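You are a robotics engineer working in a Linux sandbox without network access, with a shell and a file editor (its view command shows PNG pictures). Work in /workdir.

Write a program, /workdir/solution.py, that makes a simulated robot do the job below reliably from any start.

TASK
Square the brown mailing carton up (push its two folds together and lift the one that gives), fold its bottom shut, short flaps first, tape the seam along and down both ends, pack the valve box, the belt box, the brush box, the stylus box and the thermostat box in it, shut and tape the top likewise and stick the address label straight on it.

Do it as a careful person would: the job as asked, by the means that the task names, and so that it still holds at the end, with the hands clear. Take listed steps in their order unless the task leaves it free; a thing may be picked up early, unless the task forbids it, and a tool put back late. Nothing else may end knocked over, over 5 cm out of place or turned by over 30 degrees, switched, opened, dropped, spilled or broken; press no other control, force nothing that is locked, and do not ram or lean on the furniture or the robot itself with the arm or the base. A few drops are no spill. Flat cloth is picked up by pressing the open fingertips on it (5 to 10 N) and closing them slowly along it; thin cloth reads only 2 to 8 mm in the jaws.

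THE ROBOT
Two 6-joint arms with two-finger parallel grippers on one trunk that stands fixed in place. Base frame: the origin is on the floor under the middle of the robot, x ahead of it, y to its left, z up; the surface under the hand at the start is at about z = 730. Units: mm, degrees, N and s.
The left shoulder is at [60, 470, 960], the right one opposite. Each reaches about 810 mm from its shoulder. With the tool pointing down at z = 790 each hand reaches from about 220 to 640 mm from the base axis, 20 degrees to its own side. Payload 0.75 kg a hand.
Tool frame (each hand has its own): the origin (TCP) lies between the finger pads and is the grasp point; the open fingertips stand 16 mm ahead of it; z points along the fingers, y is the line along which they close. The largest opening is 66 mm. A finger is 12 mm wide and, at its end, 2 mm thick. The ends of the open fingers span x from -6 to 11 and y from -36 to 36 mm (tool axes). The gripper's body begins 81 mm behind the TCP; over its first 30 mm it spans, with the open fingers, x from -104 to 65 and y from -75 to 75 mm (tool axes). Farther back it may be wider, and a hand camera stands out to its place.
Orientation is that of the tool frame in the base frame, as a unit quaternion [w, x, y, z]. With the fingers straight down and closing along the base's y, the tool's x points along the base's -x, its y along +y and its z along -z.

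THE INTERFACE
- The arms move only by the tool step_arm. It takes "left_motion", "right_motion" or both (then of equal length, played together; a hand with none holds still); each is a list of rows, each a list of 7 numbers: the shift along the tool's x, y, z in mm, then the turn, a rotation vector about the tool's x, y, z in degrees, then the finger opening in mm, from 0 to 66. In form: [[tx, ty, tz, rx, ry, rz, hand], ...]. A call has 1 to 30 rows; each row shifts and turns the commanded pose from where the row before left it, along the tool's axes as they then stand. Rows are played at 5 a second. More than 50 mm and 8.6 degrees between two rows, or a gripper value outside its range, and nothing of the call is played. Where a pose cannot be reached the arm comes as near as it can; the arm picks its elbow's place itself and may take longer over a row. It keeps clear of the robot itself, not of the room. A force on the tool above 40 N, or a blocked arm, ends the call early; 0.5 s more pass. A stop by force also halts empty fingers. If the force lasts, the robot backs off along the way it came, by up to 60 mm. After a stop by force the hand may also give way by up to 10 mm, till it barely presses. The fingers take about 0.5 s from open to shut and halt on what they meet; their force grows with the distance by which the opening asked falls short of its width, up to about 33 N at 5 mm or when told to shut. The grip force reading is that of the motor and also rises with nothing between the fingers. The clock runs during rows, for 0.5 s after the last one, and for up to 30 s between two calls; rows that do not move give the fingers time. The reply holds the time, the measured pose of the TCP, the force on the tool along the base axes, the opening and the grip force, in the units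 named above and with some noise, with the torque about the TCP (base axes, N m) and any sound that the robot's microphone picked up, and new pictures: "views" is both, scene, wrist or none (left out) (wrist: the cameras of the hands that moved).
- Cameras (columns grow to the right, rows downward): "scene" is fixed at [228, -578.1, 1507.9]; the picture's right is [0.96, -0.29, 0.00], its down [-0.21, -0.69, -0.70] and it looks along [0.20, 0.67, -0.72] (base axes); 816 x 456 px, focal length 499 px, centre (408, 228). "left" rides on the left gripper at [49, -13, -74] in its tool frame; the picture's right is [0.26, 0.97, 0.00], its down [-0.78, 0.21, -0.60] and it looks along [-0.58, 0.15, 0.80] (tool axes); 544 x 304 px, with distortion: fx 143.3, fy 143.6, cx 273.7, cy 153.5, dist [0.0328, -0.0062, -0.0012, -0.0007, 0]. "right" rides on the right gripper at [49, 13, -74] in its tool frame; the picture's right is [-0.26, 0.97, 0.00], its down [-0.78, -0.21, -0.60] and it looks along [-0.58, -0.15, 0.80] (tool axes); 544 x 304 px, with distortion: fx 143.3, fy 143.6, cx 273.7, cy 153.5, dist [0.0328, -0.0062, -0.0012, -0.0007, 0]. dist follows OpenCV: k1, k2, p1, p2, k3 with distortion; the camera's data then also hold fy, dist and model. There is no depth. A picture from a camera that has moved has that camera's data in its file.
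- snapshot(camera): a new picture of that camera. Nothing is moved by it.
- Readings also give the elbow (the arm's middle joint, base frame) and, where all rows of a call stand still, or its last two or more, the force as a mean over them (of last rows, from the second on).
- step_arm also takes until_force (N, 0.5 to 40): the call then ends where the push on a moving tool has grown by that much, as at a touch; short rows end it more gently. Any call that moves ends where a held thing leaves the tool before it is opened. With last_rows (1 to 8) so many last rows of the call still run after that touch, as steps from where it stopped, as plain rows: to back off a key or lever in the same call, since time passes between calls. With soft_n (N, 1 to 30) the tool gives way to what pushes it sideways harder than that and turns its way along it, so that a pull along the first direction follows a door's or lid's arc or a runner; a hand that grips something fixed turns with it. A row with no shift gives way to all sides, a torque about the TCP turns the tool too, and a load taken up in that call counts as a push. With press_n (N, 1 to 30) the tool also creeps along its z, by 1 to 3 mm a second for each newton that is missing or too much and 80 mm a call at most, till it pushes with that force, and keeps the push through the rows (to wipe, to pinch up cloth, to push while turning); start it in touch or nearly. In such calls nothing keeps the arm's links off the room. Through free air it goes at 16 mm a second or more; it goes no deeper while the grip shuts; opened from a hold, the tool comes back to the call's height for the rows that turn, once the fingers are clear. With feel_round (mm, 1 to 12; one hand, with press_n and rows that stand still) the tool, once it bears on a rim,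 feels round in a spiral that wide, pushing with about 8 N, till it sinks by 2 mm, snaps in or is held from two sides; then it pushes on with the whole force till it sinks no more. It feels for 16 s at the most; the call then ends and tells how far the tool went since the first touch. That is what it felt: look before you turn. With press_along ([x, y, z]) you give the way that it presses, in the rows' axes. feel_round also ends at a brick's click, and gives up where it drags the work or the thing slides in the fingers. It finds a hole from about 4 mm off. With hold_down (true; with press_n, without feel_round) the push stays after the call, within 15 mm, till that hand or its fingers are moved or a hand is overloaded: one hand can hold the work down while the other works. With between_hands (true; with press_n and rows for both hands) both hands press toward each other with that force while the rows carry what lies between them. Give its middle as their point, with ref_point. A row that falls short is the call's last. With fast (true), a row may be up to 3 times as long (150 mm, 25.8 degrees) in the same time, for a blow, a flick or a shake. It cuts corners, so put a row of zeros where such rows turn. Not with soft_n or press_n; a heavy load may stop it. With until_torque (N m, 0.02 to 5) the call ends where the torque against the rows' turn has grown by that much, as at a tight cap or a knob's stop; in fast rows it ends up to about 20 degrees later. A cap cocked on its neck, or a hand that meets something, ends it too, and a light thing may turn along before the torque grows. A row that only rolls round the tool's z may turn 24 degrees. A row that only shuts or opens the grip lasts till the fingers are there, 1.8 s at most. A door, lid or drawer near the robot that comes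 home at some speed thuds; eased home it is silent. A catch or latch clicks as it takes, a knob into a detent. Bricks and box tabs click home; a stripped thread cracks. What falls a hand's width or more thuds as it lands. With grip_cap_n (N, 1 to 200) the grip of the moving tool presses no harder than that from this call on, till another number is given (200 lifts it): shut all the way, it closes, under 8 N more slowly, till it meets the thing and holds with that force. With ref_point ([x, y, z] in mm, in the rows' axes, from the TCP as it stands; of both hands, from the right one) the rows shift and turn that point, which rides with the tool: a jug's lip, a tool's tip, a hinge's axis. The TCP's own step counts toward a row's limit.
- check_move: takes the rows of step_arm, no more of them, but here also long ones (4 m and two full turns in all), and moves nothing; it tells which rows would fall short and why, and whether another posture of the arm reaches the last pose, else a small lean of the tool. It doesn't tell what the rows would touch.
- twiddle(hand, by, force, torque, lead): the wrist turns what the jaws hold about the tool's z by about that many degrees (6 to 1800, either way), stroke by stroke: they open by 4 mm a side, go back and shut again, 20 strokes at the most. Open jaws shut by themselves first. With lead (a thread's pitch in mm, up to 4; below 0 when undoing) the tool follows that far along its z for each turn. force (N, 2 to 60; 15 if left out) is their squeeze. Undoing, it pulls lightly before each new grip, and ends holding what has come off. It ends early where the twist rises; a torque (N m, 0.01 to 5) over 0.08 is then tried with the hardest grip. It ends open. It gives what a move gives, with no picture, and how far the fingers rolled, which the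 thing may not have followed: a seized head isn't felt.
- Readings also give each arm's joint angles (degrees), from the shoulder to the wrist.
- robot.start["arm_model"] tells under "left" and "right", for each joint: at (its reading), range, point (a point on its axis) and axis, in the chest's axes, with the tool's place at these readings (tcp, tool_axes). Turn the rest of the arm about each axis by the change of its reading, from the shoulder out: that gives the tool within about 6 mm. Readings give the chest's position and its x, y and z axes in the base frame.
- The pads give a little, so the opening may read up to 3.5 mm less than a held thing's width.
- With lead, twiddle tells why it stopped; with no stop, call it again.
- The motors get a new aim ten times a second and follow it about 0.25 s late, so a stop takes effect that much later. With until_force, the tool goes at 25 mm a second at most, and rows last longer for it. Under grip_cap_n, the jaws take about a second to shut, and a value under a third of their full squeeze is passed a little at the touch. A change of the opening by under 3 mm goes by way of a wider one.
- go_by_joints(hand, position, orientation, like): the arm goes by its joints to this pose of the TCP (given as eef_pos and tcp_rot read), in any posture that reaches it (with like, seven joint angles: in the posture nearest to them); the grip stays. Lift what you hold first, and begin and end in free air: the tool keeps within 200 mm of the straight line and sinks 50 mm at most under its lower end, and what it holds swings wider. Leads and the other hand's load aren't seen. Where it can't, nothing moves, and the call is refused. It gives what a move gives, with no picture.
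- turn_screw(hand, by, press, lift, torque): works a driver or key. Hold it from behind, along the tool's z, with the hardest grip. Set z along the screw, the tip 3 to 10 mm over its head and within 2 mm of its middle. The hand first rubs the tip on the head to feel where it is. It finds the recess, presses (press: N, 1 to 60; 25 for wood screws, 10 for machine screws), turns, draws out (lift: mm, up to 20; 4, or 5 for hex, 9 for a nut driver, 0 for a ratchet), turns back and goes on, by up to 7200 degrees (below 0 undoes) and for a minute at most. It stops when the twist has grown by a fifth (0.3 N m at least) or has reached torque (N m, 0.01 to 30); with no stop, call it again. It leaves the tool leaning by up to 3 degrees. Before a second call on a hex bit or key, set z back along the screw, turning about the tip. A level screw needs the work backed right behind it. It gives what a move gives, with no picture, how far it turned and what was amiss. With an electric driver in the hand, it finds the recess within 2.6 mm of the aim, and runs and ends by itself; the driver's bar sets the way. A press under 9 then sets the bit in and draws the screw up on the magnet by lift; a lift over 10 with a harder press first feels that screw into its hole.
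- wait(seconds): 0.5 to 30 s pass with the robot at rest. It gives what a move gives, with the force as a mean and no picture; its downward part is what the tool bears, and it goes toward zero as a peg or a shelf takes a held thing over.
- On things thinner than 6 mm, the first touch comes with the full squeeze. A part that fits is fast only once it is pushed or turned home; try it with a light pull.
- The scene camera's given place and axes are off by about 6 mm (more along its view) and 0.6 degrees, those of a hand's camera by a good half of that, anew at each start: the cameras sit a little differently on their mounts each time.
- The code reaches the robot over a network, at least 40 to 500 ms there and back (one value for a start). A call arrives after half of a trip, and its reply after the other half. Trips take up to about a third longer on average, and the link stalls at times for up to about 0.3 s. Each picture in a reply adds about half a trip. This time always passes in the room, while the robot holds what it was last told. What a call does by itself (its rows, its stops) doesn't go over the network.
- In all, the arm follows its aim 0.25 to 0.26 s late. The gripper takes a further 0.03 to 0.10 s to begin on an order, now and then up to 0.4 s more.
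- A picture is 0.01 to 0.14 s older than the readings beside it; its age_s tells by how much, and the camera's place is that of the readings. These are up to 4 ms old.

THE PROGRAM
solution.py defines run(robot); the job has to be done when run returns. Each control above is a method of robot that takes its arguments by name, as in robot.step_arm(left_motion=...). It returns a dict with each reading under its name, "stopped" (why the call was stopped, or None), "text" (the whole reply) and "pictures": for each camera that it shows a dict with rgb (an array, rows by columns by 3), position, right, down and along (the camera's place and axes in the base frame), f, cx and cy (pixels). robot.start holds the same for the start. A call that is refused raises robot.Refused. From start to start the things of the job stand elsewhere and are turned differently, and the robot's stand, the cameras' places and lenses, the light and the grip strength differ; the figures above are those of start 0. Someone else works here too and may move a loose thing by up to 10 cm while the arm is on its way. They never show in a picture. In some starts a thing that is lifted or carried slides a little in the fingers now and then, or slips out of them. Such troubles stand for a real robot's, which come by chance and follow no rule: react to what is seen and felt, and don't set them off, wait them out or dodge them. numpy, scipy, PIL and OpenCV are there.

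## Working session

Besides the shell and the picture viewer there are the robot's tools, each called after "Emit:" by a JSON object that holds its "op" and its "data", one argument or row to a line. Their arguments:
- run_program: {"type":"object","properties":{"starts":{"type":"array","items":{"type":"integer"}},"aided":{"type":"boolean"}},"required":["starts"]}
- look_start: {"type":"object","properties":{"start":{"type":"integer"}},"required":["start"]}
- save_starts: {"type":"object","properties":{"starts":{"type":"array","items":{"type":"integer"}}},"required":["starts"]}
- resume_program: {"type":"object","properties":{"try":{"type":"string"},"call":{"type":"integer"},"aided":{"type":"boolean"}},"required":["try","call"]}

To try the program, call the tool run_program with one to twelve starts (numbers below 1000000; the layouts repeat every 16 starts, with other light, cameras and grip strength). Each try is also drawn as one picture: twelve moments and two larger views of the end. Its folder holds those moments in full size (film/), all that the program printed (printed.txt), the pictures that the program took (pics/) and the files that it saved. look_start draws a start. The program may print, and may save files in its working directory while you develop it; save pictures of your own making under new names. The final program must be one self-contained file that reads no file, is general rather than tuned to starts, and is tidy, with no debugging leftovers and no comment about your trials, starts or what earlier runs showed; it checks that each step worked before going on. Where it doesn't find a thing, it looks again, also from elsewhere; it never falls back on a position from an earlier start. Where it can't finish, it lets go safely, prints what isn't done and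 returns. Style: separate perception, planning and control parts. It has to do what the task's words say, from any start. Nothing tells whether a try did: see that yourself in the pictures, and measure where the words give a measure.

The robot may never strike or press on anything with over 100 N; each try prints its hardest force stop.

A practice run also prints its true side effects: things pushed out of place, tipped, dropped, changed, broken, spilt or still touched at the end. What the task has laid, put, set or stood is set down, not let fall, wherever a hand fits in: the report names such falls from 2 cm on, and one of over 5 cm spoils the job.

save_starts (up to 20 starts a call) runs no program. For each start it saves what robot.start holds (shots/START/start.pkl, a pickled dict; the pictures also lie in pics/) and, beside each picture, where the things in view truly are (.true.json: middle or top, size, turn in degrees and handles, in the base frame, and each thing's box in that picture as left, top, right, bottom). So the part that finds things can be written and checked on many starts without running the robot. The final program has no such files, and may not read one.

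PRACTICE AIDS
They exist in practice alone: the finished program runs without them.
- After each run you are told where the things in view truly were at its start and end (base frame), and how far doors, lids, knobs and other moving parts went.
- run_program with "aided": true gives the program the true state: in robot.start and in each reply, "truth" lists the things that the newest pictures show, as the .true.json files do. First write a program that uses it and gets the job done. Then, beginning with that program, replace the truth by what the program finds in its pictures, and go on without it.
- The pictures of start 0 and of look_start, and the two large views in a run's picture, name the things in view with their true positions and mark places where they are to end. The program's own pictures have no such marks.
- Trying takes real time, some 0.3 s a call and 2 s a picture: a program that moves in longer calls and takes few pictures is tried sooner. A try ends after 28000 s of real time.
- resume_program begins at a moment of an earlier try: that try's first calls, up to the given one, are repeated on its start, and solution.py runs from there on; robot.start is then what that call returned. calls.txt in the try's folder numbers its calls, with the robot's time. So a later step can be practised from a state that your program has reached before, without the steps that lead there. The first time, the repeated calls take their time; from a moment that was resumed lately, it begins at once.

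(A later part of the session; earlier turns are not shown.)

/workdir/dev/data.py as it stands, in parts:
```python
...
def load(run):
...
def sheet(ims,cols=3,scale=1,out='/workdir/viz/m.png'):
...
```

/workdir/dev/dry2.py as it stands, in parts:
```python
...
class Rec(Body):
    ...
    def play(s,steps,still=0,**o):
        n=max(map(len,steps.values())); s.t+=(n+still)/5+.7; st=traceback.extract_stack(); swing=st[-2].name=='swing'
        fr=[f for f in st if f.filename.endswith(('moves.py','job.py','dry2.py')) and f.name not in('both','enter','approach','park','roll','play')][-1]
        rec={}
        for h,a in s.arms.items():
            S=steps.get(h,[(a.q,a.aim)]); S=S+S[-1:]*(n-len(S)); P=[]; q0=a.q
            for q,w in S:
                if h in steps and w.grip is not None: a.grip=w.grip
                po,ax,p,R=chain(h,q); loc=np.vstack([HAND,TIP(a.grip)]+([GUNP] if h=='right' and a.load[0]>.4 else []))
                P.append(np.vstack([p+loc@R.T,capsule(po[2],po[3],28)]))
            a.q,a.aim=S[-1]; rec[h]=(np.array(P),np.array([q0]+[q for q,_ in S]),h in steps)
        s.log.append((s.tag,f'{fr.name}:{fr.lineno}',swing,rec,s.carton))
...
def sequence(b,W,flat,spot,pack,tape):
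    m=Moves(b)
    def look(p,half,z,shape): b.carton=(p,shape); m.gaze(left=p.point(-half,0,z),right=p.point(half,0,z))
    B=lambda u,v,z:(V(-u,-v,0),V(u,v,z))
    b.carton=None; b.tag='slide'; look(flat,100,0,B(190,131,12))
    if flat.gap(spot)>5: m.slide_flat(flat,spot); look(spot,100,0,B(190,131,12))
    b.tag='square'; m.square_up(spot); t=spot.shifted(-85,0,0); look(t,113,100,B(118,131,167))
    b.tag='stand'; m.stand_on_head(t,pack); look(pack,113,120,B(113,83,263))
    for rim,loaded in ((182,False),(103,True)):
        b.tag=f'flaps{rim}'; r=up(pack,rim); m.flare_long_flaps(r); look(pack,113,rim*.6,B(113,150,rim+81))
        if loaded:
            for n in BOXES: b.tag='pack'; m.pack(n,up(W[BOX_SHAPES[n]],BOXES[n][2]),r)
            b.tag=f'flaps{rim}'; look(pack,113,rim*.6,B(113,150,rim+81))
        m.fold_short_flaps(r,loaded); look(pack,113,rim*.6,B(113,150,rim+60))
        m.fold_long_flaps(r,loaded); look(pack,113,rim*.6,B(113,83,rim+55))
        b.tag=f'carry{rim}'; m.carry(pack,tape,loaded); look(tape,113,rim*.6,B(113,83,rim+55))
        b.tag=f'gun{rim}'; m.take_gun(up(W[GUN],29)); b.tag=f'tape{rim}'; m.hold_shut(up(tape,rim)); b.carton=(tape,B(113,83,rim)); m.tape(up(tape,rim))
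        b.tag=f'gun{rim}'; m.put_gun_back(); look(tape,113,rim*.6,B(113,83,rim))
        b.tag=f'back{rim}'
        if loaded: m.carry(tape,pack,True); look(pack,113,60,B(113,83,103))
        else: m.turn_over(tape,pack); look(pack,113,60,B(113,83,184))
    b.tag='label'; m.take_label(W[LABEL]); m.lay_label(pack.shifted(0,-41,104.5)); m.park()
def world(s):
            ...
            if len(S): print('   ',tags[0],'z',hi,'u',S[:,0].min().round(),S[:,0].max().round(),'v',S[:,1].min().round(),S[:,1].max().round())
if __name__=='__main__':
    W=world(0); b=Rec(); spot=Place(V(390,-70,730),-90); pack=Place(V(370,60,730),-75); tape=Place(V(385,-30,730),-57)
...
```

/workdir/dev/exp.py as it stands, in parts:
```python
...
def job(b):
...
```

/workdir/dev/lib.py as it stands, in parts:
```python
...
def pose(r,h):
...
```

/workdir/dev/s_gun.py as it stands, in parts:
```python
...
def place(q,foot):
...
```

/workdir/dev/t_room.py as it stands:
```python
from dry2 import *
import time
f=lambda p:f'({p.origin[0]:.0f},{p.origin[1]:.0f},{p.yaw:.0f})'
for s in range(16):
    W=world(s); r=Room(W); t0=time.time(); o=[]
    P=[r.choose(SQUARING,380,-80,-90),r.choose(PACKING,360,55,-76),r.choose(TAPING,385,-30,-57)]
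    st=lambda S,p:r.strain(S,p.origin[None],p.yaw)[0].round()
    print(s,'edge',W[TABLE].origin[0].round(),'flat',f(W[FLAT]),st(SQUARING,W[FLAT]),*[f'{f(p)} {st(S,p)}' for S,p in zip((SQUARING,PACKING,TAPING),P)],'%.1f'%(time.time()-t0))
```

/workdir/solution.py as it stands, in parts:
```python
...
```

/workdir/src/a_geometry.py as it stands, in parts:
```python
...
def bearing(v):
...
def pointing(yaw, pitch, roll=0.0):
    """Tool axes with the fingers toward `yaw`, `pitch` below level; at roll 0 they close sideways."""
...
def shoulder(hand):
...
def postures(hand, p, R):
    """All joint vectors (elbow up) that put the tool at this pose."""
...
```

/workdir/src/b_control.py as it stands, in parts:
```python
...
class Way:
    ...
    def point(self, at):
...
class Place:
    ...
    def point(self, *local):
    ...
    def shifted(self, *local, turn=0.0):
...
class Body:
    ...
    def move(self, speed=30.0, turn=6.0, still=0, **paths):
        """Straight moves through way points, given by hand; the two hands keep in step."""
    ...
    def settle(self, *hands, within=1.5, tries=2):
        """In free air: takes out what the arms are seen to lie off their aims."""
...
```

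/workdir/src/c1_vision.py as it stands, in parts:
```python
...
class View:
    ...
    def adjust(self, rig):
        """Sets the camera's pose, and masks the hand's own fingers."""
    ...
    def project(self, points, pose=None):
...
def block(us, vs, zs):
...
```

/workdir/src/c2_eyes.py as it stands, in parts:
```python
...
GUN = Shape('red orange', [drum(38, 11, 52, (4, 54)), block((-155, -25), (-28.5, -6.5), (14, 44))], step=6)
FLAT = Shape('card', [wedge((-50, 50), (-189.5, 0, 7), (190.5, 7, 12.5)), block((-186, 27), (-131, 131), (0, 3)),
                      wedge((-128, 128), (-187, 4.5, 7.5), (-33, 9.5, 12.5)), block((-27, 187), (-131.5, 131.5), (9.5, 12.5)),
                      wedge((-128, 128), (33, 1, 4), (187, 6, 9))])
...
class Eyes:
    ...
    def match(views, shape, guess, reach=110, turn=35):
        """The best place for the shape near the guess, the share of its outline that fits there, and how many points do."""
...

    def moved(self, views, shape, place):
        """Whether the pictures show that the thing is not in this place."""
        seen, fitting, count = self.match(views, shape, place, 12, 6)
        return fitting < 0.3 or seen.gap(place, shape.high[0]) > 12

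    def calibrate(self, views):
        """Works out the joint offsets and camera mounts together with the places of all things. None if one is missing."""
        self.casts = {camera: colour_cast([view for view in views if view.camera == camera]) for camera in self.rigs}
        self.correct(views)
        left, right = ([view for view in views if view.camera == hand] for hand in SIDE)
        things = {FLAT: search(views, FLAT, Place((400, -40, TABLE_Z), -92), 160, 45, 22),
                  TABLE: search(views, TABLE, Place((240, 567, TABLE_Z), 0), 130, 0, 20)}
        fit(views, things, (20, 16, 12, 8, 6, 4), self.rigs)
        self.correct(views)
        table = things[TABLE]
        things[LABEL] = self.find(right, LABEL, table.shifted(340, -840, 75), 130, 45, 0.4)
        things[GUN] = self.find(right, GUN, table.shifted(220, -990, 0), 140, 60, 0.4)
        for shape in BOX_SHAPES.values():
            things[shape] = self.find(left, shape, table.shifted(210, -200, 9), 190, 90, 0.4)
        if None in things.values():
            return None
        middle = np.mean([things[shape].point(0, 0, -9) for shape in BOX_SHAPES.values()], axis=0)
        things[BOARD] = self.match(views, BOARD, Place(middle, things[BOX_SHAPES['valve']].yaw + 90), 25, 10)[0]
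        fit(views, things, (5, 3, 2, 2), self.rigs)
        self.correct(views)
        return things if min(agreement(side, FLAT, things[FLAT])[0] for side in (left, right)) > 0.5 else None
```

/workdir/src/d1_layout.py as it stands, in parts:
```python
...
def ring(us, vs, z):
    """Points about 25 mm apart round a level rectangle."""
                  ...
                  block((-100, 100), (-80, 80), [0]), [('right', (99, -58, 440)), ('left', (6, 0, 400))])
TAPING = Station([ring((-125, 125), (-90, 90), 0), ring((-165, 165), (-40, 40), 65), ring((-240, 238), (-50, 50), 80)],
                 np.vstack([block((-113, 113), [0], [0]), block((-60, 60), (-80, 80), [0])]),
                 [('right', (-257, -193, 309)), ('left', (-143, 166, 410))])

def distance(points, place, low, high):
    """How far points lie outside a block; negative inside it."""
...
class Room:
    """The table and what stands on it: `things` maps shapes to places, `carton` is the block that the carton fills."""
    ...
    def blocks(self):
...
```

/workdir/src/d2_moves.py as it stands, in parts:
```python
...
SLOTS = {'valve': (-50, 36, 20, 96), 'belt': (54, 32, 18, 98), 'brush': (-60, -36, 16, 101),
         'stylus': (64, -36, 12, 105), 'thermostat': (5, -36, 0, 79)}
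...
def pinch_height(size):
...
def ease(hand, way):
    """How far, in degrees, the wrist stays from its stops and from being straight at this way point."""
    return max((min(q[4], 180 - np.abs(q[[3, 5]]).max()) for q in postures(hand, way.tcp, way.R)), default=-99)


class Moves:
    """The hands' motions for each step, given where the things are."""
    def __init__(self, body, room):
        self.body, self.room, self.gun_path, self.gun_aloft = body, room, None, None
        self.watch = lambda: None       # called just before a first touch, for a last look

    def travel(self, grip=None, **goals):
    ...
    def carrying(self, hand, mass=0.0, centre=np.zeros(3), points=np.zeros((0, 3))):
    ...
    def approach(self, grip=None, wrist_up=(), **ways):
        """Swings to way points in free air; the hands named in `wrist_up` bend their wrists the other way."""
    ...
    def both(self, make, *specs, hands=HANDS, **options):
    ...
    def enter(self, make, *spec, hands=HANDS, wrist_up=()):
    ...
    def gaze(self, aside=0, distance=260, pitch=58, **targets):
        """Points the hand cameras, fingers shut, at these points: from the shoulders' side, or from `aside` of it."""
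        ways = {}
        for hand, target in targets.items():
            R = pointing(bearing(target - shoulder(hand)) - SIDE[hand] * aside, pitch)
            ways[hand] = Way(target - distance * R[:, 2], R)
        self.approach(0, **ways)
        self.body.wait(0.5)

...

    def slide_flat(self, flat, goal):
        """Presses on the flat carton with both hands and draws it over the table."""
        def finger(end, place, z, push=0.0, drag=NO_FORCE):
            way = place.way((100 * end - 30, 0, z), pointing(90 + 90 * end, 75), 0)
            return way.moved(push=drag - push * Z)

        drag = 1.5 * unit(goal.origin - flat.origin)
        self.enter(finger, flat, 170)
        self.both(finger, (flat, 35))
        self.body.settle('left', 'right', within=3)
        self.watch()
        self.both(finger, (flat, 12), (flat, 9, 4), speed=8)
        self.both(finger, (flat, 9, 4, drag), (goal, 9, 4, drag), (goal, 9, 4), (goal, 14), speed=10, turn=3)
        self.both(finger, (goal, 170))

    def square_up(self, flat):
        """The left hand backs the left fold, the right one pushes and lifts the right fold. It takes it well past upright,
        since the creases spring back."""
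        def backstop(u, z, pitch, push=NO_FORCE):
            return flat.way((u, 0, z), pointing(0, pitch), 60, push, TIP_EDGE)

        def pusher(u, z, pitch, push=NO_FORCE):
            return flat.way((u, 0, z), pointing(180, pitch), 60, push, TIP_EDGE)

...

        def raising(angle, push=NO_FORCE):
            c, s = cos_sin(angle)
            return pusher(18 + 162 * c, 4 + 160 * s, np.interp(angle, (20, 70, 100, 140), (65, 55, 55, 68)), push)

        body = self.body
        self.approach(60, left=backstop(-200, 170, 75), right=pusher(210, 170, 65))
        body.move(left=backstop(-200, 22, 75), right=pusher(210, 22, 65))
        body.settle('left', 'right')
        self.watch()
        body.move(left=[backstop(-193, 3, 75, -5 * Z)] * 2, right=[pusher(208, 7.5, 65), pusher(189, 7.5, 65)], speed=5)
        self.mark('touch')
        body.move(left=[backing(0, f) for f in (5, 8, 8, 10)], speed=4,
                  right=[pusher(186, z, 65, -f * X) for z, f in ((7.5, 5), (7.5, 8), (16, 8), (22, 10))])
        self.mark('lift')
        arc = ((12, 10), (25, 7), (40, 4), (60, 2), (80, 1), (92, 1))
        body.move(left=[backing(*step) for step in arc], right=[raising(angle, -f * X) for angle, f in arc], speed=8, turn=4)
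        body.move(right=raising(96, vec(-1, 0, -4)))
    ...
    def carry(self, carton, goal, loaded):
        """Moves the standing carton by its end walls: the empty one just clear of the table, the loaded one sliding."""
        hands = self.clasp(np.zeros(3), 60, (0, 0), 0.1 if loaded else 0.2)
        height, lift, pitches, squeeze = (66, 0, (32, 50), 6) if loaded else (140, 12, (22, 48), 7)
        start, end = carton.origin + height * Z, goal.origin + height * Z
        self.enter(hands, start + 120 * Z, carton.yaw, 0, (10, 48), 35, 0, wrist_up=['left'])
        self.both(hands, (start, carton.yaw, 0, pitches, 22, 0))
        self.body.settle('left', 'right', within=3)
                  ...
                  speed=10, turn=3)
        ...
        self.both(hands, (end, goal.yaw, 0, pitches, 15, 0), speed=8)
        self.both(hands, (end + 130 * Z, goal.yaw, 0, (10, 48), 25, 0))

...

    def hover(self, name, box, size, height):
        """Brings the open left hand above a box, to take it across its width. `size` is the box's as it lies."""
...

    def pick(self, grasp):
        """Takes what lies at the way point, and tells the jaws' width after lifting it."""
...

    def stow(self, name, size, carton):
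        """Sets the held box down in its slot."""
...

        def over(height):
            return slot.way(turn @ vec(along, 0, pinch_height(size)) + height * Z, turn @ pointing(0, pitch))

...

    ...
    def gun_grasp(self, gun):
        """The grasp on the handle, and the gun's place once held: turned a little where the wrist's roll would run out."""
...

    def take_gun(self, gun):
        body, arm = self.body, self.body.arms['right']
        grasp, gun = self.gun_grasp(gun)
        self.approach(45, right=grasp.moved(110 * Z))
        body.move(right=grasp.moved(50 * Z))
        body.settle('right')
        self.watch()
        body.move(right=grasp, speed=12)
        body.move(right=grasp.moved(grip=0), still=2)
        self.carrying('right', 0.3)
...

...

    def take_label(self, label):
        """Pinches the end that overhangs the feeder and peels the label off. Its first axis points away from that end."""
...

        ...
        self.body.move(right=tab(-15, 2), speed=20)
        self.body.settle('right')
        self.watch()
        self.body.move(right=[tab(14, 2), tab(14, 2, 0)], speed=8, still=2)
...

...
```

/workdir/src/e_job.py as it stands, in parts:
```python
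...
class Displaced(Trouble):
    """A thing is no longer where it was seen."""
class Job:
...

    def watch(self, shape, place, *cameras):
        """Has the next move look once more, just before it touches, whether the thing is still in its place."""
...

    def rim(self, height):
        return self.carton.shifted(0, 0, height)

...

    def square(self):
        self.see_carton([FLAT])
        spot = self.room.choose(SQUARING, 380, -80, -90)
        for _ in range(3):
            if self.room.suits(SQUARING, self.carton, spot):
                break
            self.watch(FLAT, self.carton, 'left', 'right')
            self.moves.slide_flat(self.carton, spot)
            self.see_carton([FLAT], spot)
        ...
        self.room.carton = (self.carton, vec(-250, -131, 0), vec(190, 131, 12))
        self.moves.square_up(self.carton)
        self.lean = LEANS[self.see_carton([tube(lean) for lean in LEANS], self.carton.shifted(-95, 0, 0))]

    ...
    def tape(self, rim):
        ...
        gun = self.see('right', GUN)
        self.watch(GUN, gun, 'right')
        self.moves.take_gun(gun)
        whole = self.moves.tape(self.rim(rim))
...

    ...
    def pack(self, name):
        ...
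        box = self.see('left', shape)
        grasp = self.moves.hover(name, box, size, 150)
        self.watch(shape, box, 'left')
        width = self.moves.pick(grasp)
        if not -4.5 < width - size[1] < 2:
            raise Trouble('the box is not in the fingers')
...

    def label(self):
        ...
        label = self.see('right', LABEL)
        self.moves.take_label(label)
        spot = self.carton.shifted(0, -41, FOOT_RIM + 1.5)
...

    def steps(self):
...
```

```bash
cd /workdir/dev && cat > dry3.py <<'E'
from dry2 import *
class FakeEyes:
    def shoot(s,*c): return []
    def tell(s,v,shapes,guess,*a): return 0,guess
    def find(s,v,shape,guess,*a): return guess
    def moved(s,*a): return False
    def __getattr__(s,k): return lambda *a,**kw: True
class Rec3(Rec):
    carton=property(lambda s:s.job.room.carton and (s.job.room.carton[0],s.job.room.carton[1:]))
    def width(s,h): return 22 if h=='right' else BOXES[s.tag.split()[2]][1]-2 if s.tag.startswith('pack') else 0
def dry(s,upto=99):
    W=world(s); j=Job.__new__(Job); b=Rec3(); b.job=j
    j.body,j.eyes,j.room=b,FakeEyes(),Room(dict(W)); j.moves=Moves(b,j.room); j.carton=W[FLAT]
    for name,step in j.steps()[1:upto]:
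        b.tag=name
        try: step()
        except Trouble as e: print(s,name,'TROUBLE',e,[f'{f.name}:{f.lineno}' for f in traceback.extract_tb(e.__traceback__)[1:-1]])
    return b,W
def report(b,W,margin=12):
    out={}; things=dict(W)
    for tag,where,swing,rec,carton in b.log:
        if tag.startswith('pack'): things.pop(BOX_SHAPES[tag.split()[2]],None)
        B=Room(things).blocks(); names=['slab','back','feeder','label','gun','handle','board']+['box']*5; w={}
        for h,(P,Q,moving) in rec.items():
            if not moving: continue
            P=P.reshape(-1,3)
            for n,(p,lo,hi) in list(zip(names,B))+([('carton',(carton[0],*carton[1]))] if swing and carton else []):
                if (n in('gun','handle') and (where.startswith(('take_gun','put_gun')))) or (n in ('label','feeder') and where.startswith('take_label')) or (n=='board' and where.startswith('pick')): continue
                d=distance(P,p,lo,hi).min()
                if d<margin+15*swing: w[h[0]+':'+n]=d
            if Q[:,2].min()<38: w[h[0]+':q3']=Q[:,2].min()
            if np.abs(Q[:,4]).min()<8 and not swing: w[h[0]+':q5']=np.abs(Q[:,4]).min()
            if np.abs(Q[:,[3,5]]).max()>171: w[h[0]+':lim']=180-np.abs(Q[:,[3,5]]).max()
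            if np.abs(np.diff(Q,axis=0)).max()>18: w[h[0]+':step']=-np.abs(np.diff(Q,axis=0)).max()
        gap=min(np.linalg.norm(l[:,None]-r[None],axis=2).min() for l,r in zip(rec['left'][0],rec['right'][0]))
        if gap<20+20*swing: w['hands']=gap
        for k,d in w.items(): key=(tag.replace(' the','').replace(' ','_')[:14],where.split(':')[0]+'~'*swing,k); out[key]=min(out.get(key,999),d)
    return out
if __name__=='__main__':
    allw={}
    for s in map(int,sys.argv[1:]) if sys.argv[1:] else range(16):
        b,W=dry(s)
        for k,d in report(b,W).items(): allw.setdefault(k,[]).append(f'{s}={d:.0f}')
    print('time',b.t)
    for k,v in allw.items(): print(*k,*v)
E
sed -i "s/'dry2.py')) and f.name not in('both','enter','approach','park','roll','play')/'dry2.py')) and f.name not in('both','enter','approach','park','roll','play','travel')/; s/^import/import/" dry2.py; sed -i '1s/.*/import sys\nfrom exp import */' dry2.py; sed -i 's/^GUNP=.*/GUNP=on_gun(np.vstack([drum(38,11,52,(4,54))[::3],block((-157,-25),(-28,-6),(14,44)),drum(141,-48,12,(2,56))[::8]]))/' dry2.py; time python3 dry3.py 2>&1 | grep -v 'tape whole'
```

```text
0 tape the bottom TROUBLE the right hand cannot reach [481. -50. 882.] ['<lambda>:165', 'tape:123', 'bring:116', 'carry:182', 'both:60', 'move:181']
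0 pack the thermostat box TROUBLE the left hand cannot reach [157. 448. 959.] ['<lambda>:167', 'pack:143', 'see:65', 'gaze:71']
0 tape the top TROUBLE the right hand cannot reach [481. -50. 796.] ['<lambda>:169', 'tape:123', 'bring:116', 'carry:182', 'both:60', 'move:181']
Traceback (most recent call last):
  File "/workdir/dev/dry3.py", line 42, in <module>
    b,W=dry(s)
        ~~~^^^
  File "/workdir/dev/dry3.py", line 16, in dry
    try: step()
         ~~~~^^
  File "/workdir/src/d2_moves.py", line 57, in park
    self.travel(**{hand: PARK[hand] for hand in hands or HANDS})
    ~~~~~~~~~~~^^^^^^^^^^^^^^^^^^^^^^^^^^^^^^^^^^^^^^^^^^^^^^^^^
  File "/workdir/src/d2_moves.py", line 41, in travel
    self.body.swing(grip, **leg)
    ~~~~~~~~~~~~~~~^^^^^^^^^^^^^
  File "/workdir/src/b_control.py", line 196, in swing
    return self.play({hand: s[1:] for hand, s in steps.items()})
           ~~~~~~~~~^^^^^^^^^^^^^^^^^^^^^^^^^^^^^^^^^^^^^^^^^^^^
  File "/workdir/dev/dry2.py", line 14, in play
    fr=[f for f in st if f.filename.endswith(('moves.py','job.py','dry2.py')) and f.name not in('both','enter','approach','park','roll','play','travel')][-1]
       ~~~~~~~~~~~~~~~~~~~~~~~~~~~~~~~~~~~~~~~~~~~~~~~~~~~~~~~~~~~~~~~~~~~~~~~~~~~~~~~~~~~~~~~~~~~~~~~~~~~~~~~~~~~~~~~~~~~~~~~~~~~~~~~~~~~~~~~~~~~~~~~~~~^^^^
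IndexError: list index out of range
real	0m2.140s
user	0m2.191s
sys	0m0.076s
```

```bash
cd /workdir && python3 - <<'E'
p='src/d2_moves.py'; s=open(p).read()
def rep(a,b):
    global s
    assert s.count(a)>=1,a
    s=s.replace(a,b)
rep("        self.watch = lambda: None       # called just before a first touch, for a last look\n","")
rep('''            R = pointing(bearing(target - shoulder(hand)) - SIDE[hand] * aside, pitch)
            ways[hand] = Way(target - distance * R[:, 2], R)
''','''            yaw = bearing(target - shoulder(hand)) - SIDE[hand] * aside
            options = (Way(target - distance * R[:, 2], R) for R in (pointing(yaw, pitch + more) for more in (0, -10, 10, -20, 20, 30)))
            ways[hand] = max(options, key=lambda way: min(ease(hand, way), 12))
''')
rep('''    """How far, in degrees, the wrist stays from its stops and from being straight at this way point."""
    return max((min(q[4], 180 - np.abs(q[[3, 5]]).max()) for q in postures(hand, way.tcp, way.R)), default=-99)''',
'''    """How far, in degrees, the arm stays from its stops and from being straight at this way point."""
    return max((min(q[4], q[2] - 35, (JOINT_HIGH - q).min(), (q - JOINT_LOW).min()) for q in postures(hand, way.tcp, way.R)), default=-99)''')
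rep('''    def slide_flat(self, flat, goal):
        """Presses on the flat carton with both hands and draws it over the table."""''','''    def slide_flat(self, flat, goal, last_look):
        """Presses on the flat carton with both hands and draws it over the table."""''')
rep("    def square_up(self, flat):","    def square_up(self, flat, last_look):")
rep('''        self.body.settle('left', 'right', within=3)
        self.watch()''','''        self.body.settle('left', 'right', within=3)
        last_look()''')
rep('''        body.settle('left', 'right')
        self.watch()''','''        body.settle('left', 'right')
        last_look()''')
a=s.index('    def hover(self'); b=s.index('    def stow(self')
s=s[:a]+'''    def pick(self, name, box, size, last_look):
        """Takes a box across its width, and tells the jaws' width after lifting it. `size` is the box's as it lies."""
        body, (along, pitch) = self.body, SLOTS[name][2:]

        def grasp(place, height=None):
            return place.way((along, 0, height or pinch_height(size)), pointing(0, pitch), at=np.zeros(3))

        box = max((box.shifted(0, 0, 0, turn=turn) for turn in range(0, 360, 90 if size[0] == size[1] else 180)),
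                  key=lambda place: min(ease('left', grasp(place)), ease('left', grasp(place, 170))))
        self.approach(min(size[1] + 24, 66), left=grasp(box, 170))
        body.move(left=grasp(box, 75))
        body.settle('left')
        box = last_look(box)
        body.move(left=[grasp(box, size[2] + 22), grasp(box)], speed=12)
        body.move(left=grasp(box).moved(grip=0), still=2)
        self.carrying('left', 0.1, points=block((-75, 75), (-30, 30), [45]))
        body.move(left=grasp(box, 170))
        return body.width('left')

'''+s[b:]
rep("return slot.way(turn @ vec(along, 0, pinch_height(size)) + height * Z, turn @ pointing(0, pitch))","return slot.way(turn @ vec(along, 0, pinch_height(size)) + height * Z, turn @ pointing(0, pitch), at=np.zeros(3))")
open(p,'w').write(s)
E
git -C /workdir status 2>/dev/null | head -3; grep -n "def pack" -A32 runs/04[5-9]*/solution.py 2>/dev/null | head -5; ls runs/050_start0
```

```text
calls.txt
ck_taped.pkl
film
film.png
log.pkl
pics
printed.txt
solution.py
v321_scene.png
v323_left.png
v326_right.png
```

```bash
cd /workdir && python3 - <<'E'
p='src/d2_moves.py'; s=open(p).read()
def rep(a,b):
    global s
    assert s.count(a)>=1,a
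    s=s.replace(a,b)
rep("pointing(0, pitch), at=np.zeros(3))","pointing(0, pitch))")
rep("grasp(box, 170)","grasp(box, 180)"); rep("grasp(place, 170)","grasp(place, 180)"); rep("grasp(box, 75)","grasp(box, 62)")
rep("[grasp(box, size[2] + 22), grasp(box)]","[grasp(box, size[2] + 8), grasp(box)]")
rep('''    def take_gun(self, gun):
        body, arm = self.body, self.body.arms['right']
        grasp, gun = self.gun_grasp(gun)
        self.approach(45, right=grasp.moved(110 * Z))
        body.move(right=grasp.moved(50 * Z))
        body.settle('right')
        self.watch()
        body.move(right=grasp, speed=12)
''','''    def take_gun(self, gun, last_look):
        body, arm = self.body, self.body.arms['right']
        grasp = self.gun_grasp(gun)[0]
        self.approach(45, right=grasp.moved(130 * Z))
        body.move(right=grasp.moved(60 * Z))
        body.settle('right')
        last_look()
        body.move(right=grasp, speed=12)
        gun = self.gun_grasp(gun)[1]
''')
rep("    def take_label(self, label):","    def take_label(self, label, last_look):")
rep('''        self.body.settle('right')
        self.watch()''','''        self.body.settle('right')
        last_look()''')
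rep("(66, 0, (32, 50), 6)","(66, 0, (32, 58), 6)")
rep("self.enter(hands, start + 120 * Z, carton.yaw, 0, (10, 48), 35, 0, wrist_up=['left'])","self.enter(hands, start + 110 * Z, carton.yaw, 0, (10, 45), 35, 0, wrist_up=['left'])")
rep("self.both(hands, (end + 130 * Z, goal.yaw, 0, (10, 48), 25, 0))","self.both(hands, (end + 90 * Z, goal.yaw, 0, (10, 45), 25, 0))")
open(p,'w').write(s)

p='src/d1_layout.py'; s=open(p).read()
rep("ring((-240, 238), (-50, 50), 80)],","ring((-240, 230), (-50, 50), 92)],")
rep("[('right', (-257, -193, 309)), ('left', (-143, 166, 410))])","[('right', (-257, -193, 309)), ('left', (-143, 166, 410)), ('right', (262, 0, 320))])")
open(p,'w').write(s)

p='src/e_job.py'; s=open(p).read()
a=s.index('    def watch(self'); b=s.index('    def rim(self')
s=s[:a]+'''    def last_look(self, shape, place, *cameras):
        """Just before a first touch: the thing's place as seen from close by, if it still is about where it was."""
        seen = self.eyes.confirm(self.eyes.shoot(*cameras), shape, place)
        if seen is None:
            raise Displaced('it has been moved')
        return seen

'''+s[b:]
rep('''            self.watch(FLAT, self.carton, 'left', 'right')
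            self.moves.slide_flat(self.carton, spot)''','''            self.moves.slide_flat(self.carton, spot, check)''')
rep('''        self.watch(FLAT, self.carton, 'left', 'right')
        self.room''','''        self.room''')
rep("self.moves.square_up(self.carton)","self.moves.square_up(self.carton, check)")
rep('''    def square(self):
''','''    def square(self):
        def check():
            self.last_look(FLAT, self.carton, 'left', 'right')

''')
rep('''        self.watch(GUN, gun, 'right')
        self.moves.take_gun(gun)''','''        self.moves.take_gun(gun, lambda: self.last_look(GUN, gun, 'right'))''')
rep('''        grasp = self.moves.hover(name, box, size, 150)
        self.watch(shape, box, 'left')
        width = self.moves.pick(grasp)
''','''        width = self.moves.pick(name, box, size, lambda place: self.last_look(shape, place, 'left'))
''')
rep("self.moves.take_label(label)","self.moves.take_label(label, lambda: None)")
open(p,'w').write(s)
p='src/c2_eyes.py'; s=open(p).read()
a=s.index('    def moved(self'); b=s.index('    def calibrate(self')
s=s[:a]+'''    def confirm(self, views, shape, place):
        """The place refined on these pictures, or None if they show that the thing is not about there."""
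        seen, fitting, count = self.match(views, shape, place, 12, 6)
        return seen if fitting >= 0.3 and seen.gap(place, shape.high[0]) < 14 else None

'''+s[b:]
open(p,'w').write(s)
E
cd dev; sed -i "s/    def moved(s,\*a): return False/    def confirm(s,v,shape,place): return place/" dry3.py; sed -i "s/'dry2.py')) and/'dry2.py','dry3.py')) and/" dry2.py; python3 t_room.py; time python3 dry3.py 2>&1 | grep -v 'tape whole'
```

```text
0 edge 209.0 flat (389,-75,-94) 25.0 (359,-74,-92) 0.0 (341,57,-78) 0.0 (385,-38,-56) 8.0 0.4
1 edge 308.0 flat (470,19,-96) 88.0 (401,-82,-90) 6.0 (389,63,-89) 9.0 (414,-43,-57) 1.0 0.4
2 edge 169.0 flat (316,-95,-93) 28.0 (321,-101,-90) 20.0 (317,31,-81) 1.0 (385,-38,-56) 8.0 0.4
3 edge 209.0 flat (403,-89,-67) 47.0 (356,-104,-93) 0.0 (339,39,-77) 1.0 (385,-38,-56) 0.0 0.4
4 edge 204.0 flat (348,-33,-97) 32.0 (364,-130,-92) 6.0 (312,15,-85) 5.0 (377,-19,-54) 2.0 0.4
5 edge 221.0 flat (379,-103,-82) 17.0 (369,-93,-90) 1.0 (331,34,-76) 2.0 (385,-38,-56) 0.0 0.4
6 edge 271.0 flat (437,-47,-69) 54.0 (377,-90,-90) 0.0 (357,47,-82) 3.0 (385,-38,-56) 0.0 0.4
7 edge 322.0 flat (491,20,-91) 95.0 (407,-91,-87) 6.0 (389,58,-91) 10.0 (414,-43,-57) 1.0 0.4
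8 edge 261.0 flat (406,-66,-87) 25.0 (369,-85,-91) 0.0 (357,52,-78) 0.0 (385,-38,-56) 0.0 0.4
9 edge 224.0 flat (390,-29,-91) 43.0 (345,-96,-96) 1.0 (339,44,-76) 1.0 (380,-30,-55) 0.0 0.4
10 edge 320.0 flat (493,23,-91) 90.0 (401,-83,-90) 6.0 (392,63,-90) 9.0 (414,-43,-57) 1.0 0.4
11 edge 214.0 flat (395,-67,-123) 45.0 (367,-82,-91) 0.0 (360,55,-76) 0.0 (385,-38,-56) 0.0 0.4
12 edge 157.0 flat (301,-61,-94) 40.0 (337,-53,-97) 19.0 (312,61,-83) 1.0 (383,-36,-56) 8.0 0.4
13 edge 303.0 flat (459,-22,-98) 57.0 (393,-80,-90) 0.0 (384,63,-89) 6.0 (406,-37,-56) 0.0 0.4
14 edge 221.0 flat (441,-25,-72) 63.0 (351,-91,-93) 0.0 (325,28,-78) 2.0 (375,-21,-54) 5.0 0.4
15 edge 163.0 flat (309,-2,-96) 40.0 (324,-19,-90) 14.0 (323,50,-81) 0.0 (385,-38,-56) 8.0 0.4
3 tape the bottom TROUBLE the right hand cannot reach [ 431. -466.  950.] ['<lambda>:162', 'tape:127', 'take_gun:345', 'move:181']
3 tape the top TROUBLE the right hand cannot reach [ 431. -466.  950.] ['<lambda>:166', 'tape:127', 'take_gun:345', 'move:181']
5 tape the bottom TROUBLE the right hand cannot reach [ 412. -494.  951.] ['<lambda>:162', 'tape:127', 'take_gun:345', 'move:181']
5 tape the top TROUBLE the right hand cannot reach [ 412. -494.  951.] ['<lambda>:166', 'tape:127', 'take_gun:345', 'move:181']
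6 tape the bottom TROUBLE the right hand cannot reach [ 519. -447.  908.] ['<lambda>:162', 'tape:127', 'take_gun:345', 'move:181']
6 tape the top TROUBLE the right hand cannot reach [ 519. -447.  908.] ['<lambda>:166', 'tape:127', 'take_gun:345', 'move:181']
8 tape the bottom TROUBLE the right hand cannot reach [ 449. -427.  981.] ['<lambda>:162', 'tape:127', 'take_gun:345', 'move:181']
8 tape the top TROUBLE the right hand cannot reach [ 449. -427.  981.] ['<lambda>:166', 'tape:127', 'take_gun:345', 'move:181']
9 tape the bottom TROUBLE the right hand cannot reach [ 414. -401.  935.] ['<lambda>:162', 'tape:127', 'take_gun:345', 'move:181']
9 tape the top TROUBLE the right hand cannot reach [ 414. -401.  935.] ['<lambda>:166', 'tape:127', 'take_gun:345', 'move:181']
13 tape the bottom TROUBLE the right hand cannot reach [ 497. -415.  915.] ['<lambda>:162', 'tape:127', 'take_gun:345', 'move:181']
13 tape the top TROUBLE the right hand cannot reach [ 497. -415.  915.] ['<lambda>:166', 'tape:127', 'take_gun:345', 'move:181']
14 tape the bottom TROUBLE the right hand cannot reach [ 421. -431. 1002.] ['<lambda>:162', 'tape:127', 'take_gun:345', 'move:181']
14 tape the top TROUBLE the right hand cannot reach [ 421. -431. 1002.] ['<lambda>:166', 'tape:127', 'take_gun:345', 'move:181']
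15 tape the bottom TROUBLE the right hand cannot reach [ 376. -391.  942.] ['<lambda>:162', 'tape:127', 'take_gun:345', 'move:181']
15 tape the top TROUBLE the right hand cannot reach [ 376. -391.  942.] ['<lambda>:166', 'tape:127', 'take_gun:345', 'move:181']
time 611.7
spread_long_bo flare_long_flaps~ l:carton 0=20 1=20 2=20 3=20 4=20 5=20 6=20 7=20 8=20 9=20 10=20 11=20 12=20 13=20 14=20 15=20
spread_long_bo flare_long_flaps~ r:carton 0=23 1=23 2=23 3=23 4=23 5=23 6=23 7=23 8=23 9=23 10=23 11=23 12=23 13=23 14=23 15=23
spread_long_bo flare_long_flaps~ hands 0=34 1=34 2=34 3=34 4=34 5=34 6=34 7=34 8=34 9=34 10=34 11=34 12=34 13=34 14=34 15=34
spread_long_bo gaze~ l:carton 0=19 1=19 2=18 3=18 4=18 5=18 6=18 7=19 8=19 9=18 10=19 11=19 12=18 13=19 14=18 15=18
spread_long_bo gaze~ r:carton 0=17 1=18 2=18 3=17 4=18 5=17 6=17 7=18 8=17 9=17 10=18 11=17 12=18 13=18 14=17 15=18
fold_bottom_sh fold_short_flaps~ l:carton 0=22 1=22 2=22 3=22 4=22 5=22 6=22 7=22 8=22 9=22 10=22 11=22 12=22 13=22 14=22 15=22
fold_bottom_sh fold_short_flaps~ r:carton 0=19 1=19 2=19 3=19 4=19 5=19 6=19 7=19 8=19 9=19 10=19 11=19 12=19 13=19 14=19 15=19
fold_bottom_sh gaze~ l:carton 0=5 1=5 2=5 3=6 4=5 5=6 6=5 7=5 8=6 9=6 10=5 11=6 12=5 13=5 14=5 15=5
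fold_bottom_sh gaze~ r:carton 0=8 1=7 2=8 3=8 4=7 5=8 6=8 7=7 8=8 9=8 10=7 11=8 12=7 13=7 14=8 15=8
fold_bottom_sh fold_long_flaps~ l:carton 0=-1 1=5 2=0 3=-0 4=1 5=-0 6=1 7=7 8=-0 9=-0 10=7 11=-0 12=-0 13=4 14=-0 15=0
fold_bottom_sh fold_long_flaps~ r:carton 0=3 1=2 2=2 3=4 4=2 5=4 6=3 7=2 8=4 9=4 10=2 11=4 12=2 13=2 14=3 15=2
tape_bottom gaze~ l:carton 0=25 1=26 2=25 3=25 4=25 5=25 6=25 7=26 8=25 9=25 10=26 11=25 12=25 13=25 14=25 15=25
tape_bottom tape~ hands 0=39 1=38 2=39 4=38 7=38 10=38 11=39 12=39
spread_long_to flare_long_flaps~ l:carton 0=20 1=20 2=20 3=20 4=20 5=20 6=20 7=20 8=20 9=20 10=20 11=20 12=20 13=20 14=20 15=20
spread_long_to flare_long_flaps~ r:carton 0=23 1=23 2=23 3=-27 4=23 5=-27 6=-27 7=23 8=-27 9=-27 10=23 11=23 12=23 13=-27 14=-27 15=-27
spread_long_to flare_long_flaps~ hands 0=34 1=34 2=34 3=25 4=34 5=26 6=25 7=34 8=25 9=25 10=34 11=34 12=34 13=24 14=25 15=24
spread_long_to gaze~ l:carton 0=21 1=21 2=21 3=21 4=20 5=21 6=21 7=20 8=21 9=21 10=20 11=21 12=20 13=21 14=20 15=21
spread_long_to gaze~ r:carton 0=19 1=20 2=20 3=-28 4=20 5=-28 6=-28 7=20 8=-28 9=-28 10=20 11=19 12=20 13=-28 14=-28 15=-28
pack_valve_box pick~ l:back 0=12 14=16
pack_valve_box pick l:back 0=9
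pack_belt_box stow~ l:carton 0=26 1=18 2=26 3=26 4=24 5=26 6=21 7=18 8=26 9=20 10=18 11=26 12=26 13=19 14=26 15=26
pack_brush_box stow~ l:carton 0=27 1=27 2=27 3=27 4=27 5=27 6=27 7=19 8=27 9=25 10=27 11=27 12=27 13=27 14=23 15=27
pack_stylus_bo stow~ l:carton 0=9 1=25 2=12 3=11 4=8 5=10 6=7 7=25 8=25 9=15 10=10 11=25 12=25 13=25 14=25 15=25
fold_top_shut fold_short_flaps~ l:carton 0=22 1=22 2=22 3=22 4=22 5=22 6=22 7=22 8=22 9=22 10=22 11=22 12=22 13=22 14=22 15=22
fold_top_shut fold_short_flaps~ r:carton 0=19 1=19 2=19 3=19 4=19 5=19 6=19 7=19 8=19 9=19 10=19 11=19 12=19 13=19 14=19 15=19
fold_top_shut gaze~ l:carton 0=8 1=7 2=8 3=8 4=7 5=8 6=8 7=7 8=8 9=8 10=7 11=8 12=7 13=7 14=8 15=8
fold_top_shut gaze~ r:carton 0=10 1=9 2=10 3=-4 4=10 5=-4 6=-5 7=9 8=-4 9=-4 10=9 11=10 12=10 13=-5 14=-4 15=-5
fold_top_shut fold_long_flaps~ l:carton 0=-6 1=-6 2=-6 3=-6 4=-6 5=-5 6=-5 7=-6 8=-6 9=-6 10=-6 11=-6 12=-6 13=-7 14=-6 15=-5
fold_top_shut fold_long_flaps~ r:carton 0=8 1=6 2=7 3=13 4=6 5=13 6=13 7=5 8=-8 9=-9 10=5 11=8 12=6 13=-6 14=13 15=13
fold_top_shut fold_long_flaps r:slab 0=4 2=3 3=-12 4=3 5=-16 6=-5 8=5 9=-7 12=3 13=6 14=-29 15=-37
tape_top gaze~ l:carton 0=22 1=23 2=8 3=8 4=21 5=8 6=8 7=23 8=8 9=8 10=23 11=22 12=8 13=9 14=7 15=22
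tape_top tape~ hands 0=39 2=39 4=39 11=39 12=39
square_carton_ square_up r:handle 1=8 4=8 7=8 10=8
fold_bottom_sh fold_long_flaps~ l:q3 1=31 7=20 10=22 13=36
fold_bottom_sh fold_long_flaps l:q3 1=31 7=20 10=22 13=36
pack_stylus_bo gaze~ l:carton 1=24 7=23 10=25 13=26
packrmostat_bo gaze~ l:carton 1=23 4=26 5=27 6=23 7=22 10=22 13=22 15=26
packrmostat_bo stow~ l:carton 1=11 2=19 3=17 4=13 6=13 7=10 9=15 10=18 11=22 12=21 13=14 14=18 15=12
square_carton_ square_up r:gun 2=9
tape_bottom carry r:back 2=6 12=7 15=10
tape_bottom take_gun~ r:lim 2=9 6=9 7=9 9=8 10=8 11=9 12=8 13=8 15=9
tape_bottom take_gun r:lim 2=9 3=9 6=6 7=9 9=5 10=8 11=9 12=8 13=6 15=5
tape_bottom tape~ r:back 2=19 12=21
tape_bottom put_gun_back r:lim 2=9 7=9 10=8 11=9 12=8
tape_bottom gaze~ r:lim 2=9 7=9 10=8 11=9 12=8
tape_bottom face_ends~ r:back 2=-10 12=-8
turn_carton_ov turn_over~ r:back 2=-12 3=16 6=-11 8=15 9=-13 12=-10 14=-9 15=-4
turn_carton_ov turn_over r:back 2=-7 12=-5 15=-2
spread_long_to flare_long_flaps r:slab 2=2 4=-4 12=-4 14=9 15=7
fold_top_shut fold_long_flaps r:step 2=-19 4=-35
tape_top carry r:back 2=4 12=5 15=4
tape_top gaze~ r:back 2=14 12=16 15=-7
tape_top gaze~ r:carton 2=13 3=13 5=13 6=13 8=13 9=13 12=13 13=13 14=13
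tape_top take_gun~ r:lim 2=9 6=9 7=9 9=8 10=8 11=9 12=8 13=8 15=9
tape_top take_gun r:lim 2=9 3=9 6=6 7=9 9=5 10=8 11=9 12=8 13=6 15=5
tape_top tape~ r:back 2=10 12=12
tape_top put_gun_back r:lim 2=9 7=9 10=8 11=9 12=8
tape_top gaze~ r:lim 2=9 7=9 10=8 11=9 12=8
tape_top face_ends~ r:back 2=-20 12=-18
stick_label_on carry~ r:back 2=-17 3=7 5=22 6=14 9=15 12=-15 14=17 15=-6
stick_label_on carry r:back 2=2 12=4 15=-1
turn_carton_ov turn_over~ r:gun 3=1 5=-1 6=11 8=5 9=1 13=9 14=3 15=-4
turn_carton_ov turn_over~ r:lim 3=9 6=6 9=5 13=6 15=5
packrmostat_bo stow~ hands 3=38 5=37 8=38 9=37 14=39
fold_top_shut fold_short_flaps hands 3=6 5=6 6=6 8=6 9=6 13=6 14=6 15=6
fold_top_shut fold_long_flaps~ r:slab 3=13 5=13 6=13 8=14 9=13 13=16 14=13 15=13
fold_top_shut fold_long_flaps hands 3=3 5=3 6=3 8=3 9=3 13=3 14=3 15=3
fold_top_shut fold_long_flaps~ hands 3=10 5=11 6=9 8=9 9=11 13=7 14=10 15=8
tape_top carry r:feeder 3=-13 5=-8 6=2 8=-13 9=-15 13=6 14=-20 15=-48
tape_top gaze~ r:feeder 3=15 5=21 8=23 9=9 14=9 15=-29
tape_top gaze~ r:label 3=8 5=18 8=19 9=8 14=4 15=2
tape_top gaze~ r:slab 3=-4 5=-4 8=-4 9=-4 14=-4 15=-4
tape_top take_gun~ r:slab 3=2 5=2 8=2 9=2 14=2 15=3
stick_label_on carry~ l:carton 3=-14 5=-4 6=-14 8=-14 9=-13 14=-13
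stick_label_on carry~ r:feeder 3=-10 5=-9 6=2 8=5 9=-7 13=18 14=-18 15=-44
stick_label_on carry~ r:label 3=-5 5=10 6=9 8=-3 9=-4 13=13 14=-8 15=-7
stick_label_on carry~ r:gun 3=-16 5=-15 6=-14 8=-14 9=-15 13=9 14=-14 15=-2
stick_label_on carry~ r:lim 3=9 6=6 9=5 13=6 15=5
stick_label_on carry r:feeder 3=-18 5=-12 6=-2 8=-18 9=-19 13=1 14=-24 15=-54
stick_label_on carry r:label 3=7 6=7 8=-4 9=0 13=-2 14=2 15=-1
fold_top_shut fold_long_flaps r:q5 4=4 12=7
tape_top carry l:slab 4=12 14=11
stick_label_on carry l:slab 4=8 14=7
turn_carton_ov turn_over~ l:carton 6=-1 8=-1 9=-1 13=-1 14=-1
tape_top carry r:label 8=0 9=6 13=4 14=8 15=-5
pack_stylus_bo stow~ hands 9=40
pack_brush_box gaze~ l:carton 10=27 13=26
square_carton_ slide_flat~ l:q3 11=28
square_carton_ slide_flat l:q3 11=28
pack_belt_box pick~ l:back 12=-3 14=6
pack_belt_box pick l:back 12=-8 14=1
pack_belt_box stow~ l:back 12=19 14=26
turn_carton_ov turn_over r:feeder 14=5 15=-17
square_carton_ square_up l:board 15=7
square_carton_ square_up l:box 15=8
turn_carton_ov turn_over r:label 15=5
real	0m41.095s
user	0m40.702s
sys	0m0.592s
```

```bash
cd /workdir/dev && cat > t_leaf.py <<'E'
from data import *
from dry2 import world
s=12; views,T=load(f'05[67]_start{s}'); rigs,casts,pl=pickle.load(open(f'rig{s}.pkl','rb')); W=world(s); ims=[]
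for v in views:
    v.adjust(rigs[v.camera])
def wire(im,v,place,P,c):
    h=ConvexHull(P)
    for i in range(len(P)):
        for j in range(i):
            if (np.abs(P[i]-P[j])>1e-6)[1:].sum()==1 or ((np.abs(P[i]-P[j])>1e-6)[1:].sum()==0):
                L=np.linspace(P[i],P[j],12)@place.R.T+place.origin
                if (((L-v.pose[0])@v.pose[1])[:,2]>20).all(): cv2.polylines(im,[(v.project(L)*2).astype(np.int32)],False,c,1)
for k in (4,6,8,10,11,16):
    v=views[k]; im=cv2.resize(v.raw[...,::-1],None,fx=2,fy=2,interpolation=cv2.INTER_CUBIC)
    wire(im,v,W[TABLE],np.array([(x,y,z) for x,z in((445,0),(446,0),(600,270)) for y in(-810,-400)],float),(0,0,255))
    wire(im,v,W[LABEL],block((-34,86),(-60,60),(-75,0)),(255,0,0)); wire(im,v,W[TABLE],block((410,570),(-380,-210),(0,40)),(0,255,255))
    ims.append(im)
sheet(ims,2,.85)
E
python3 t_leaf.py
```

```text
(no output)
```

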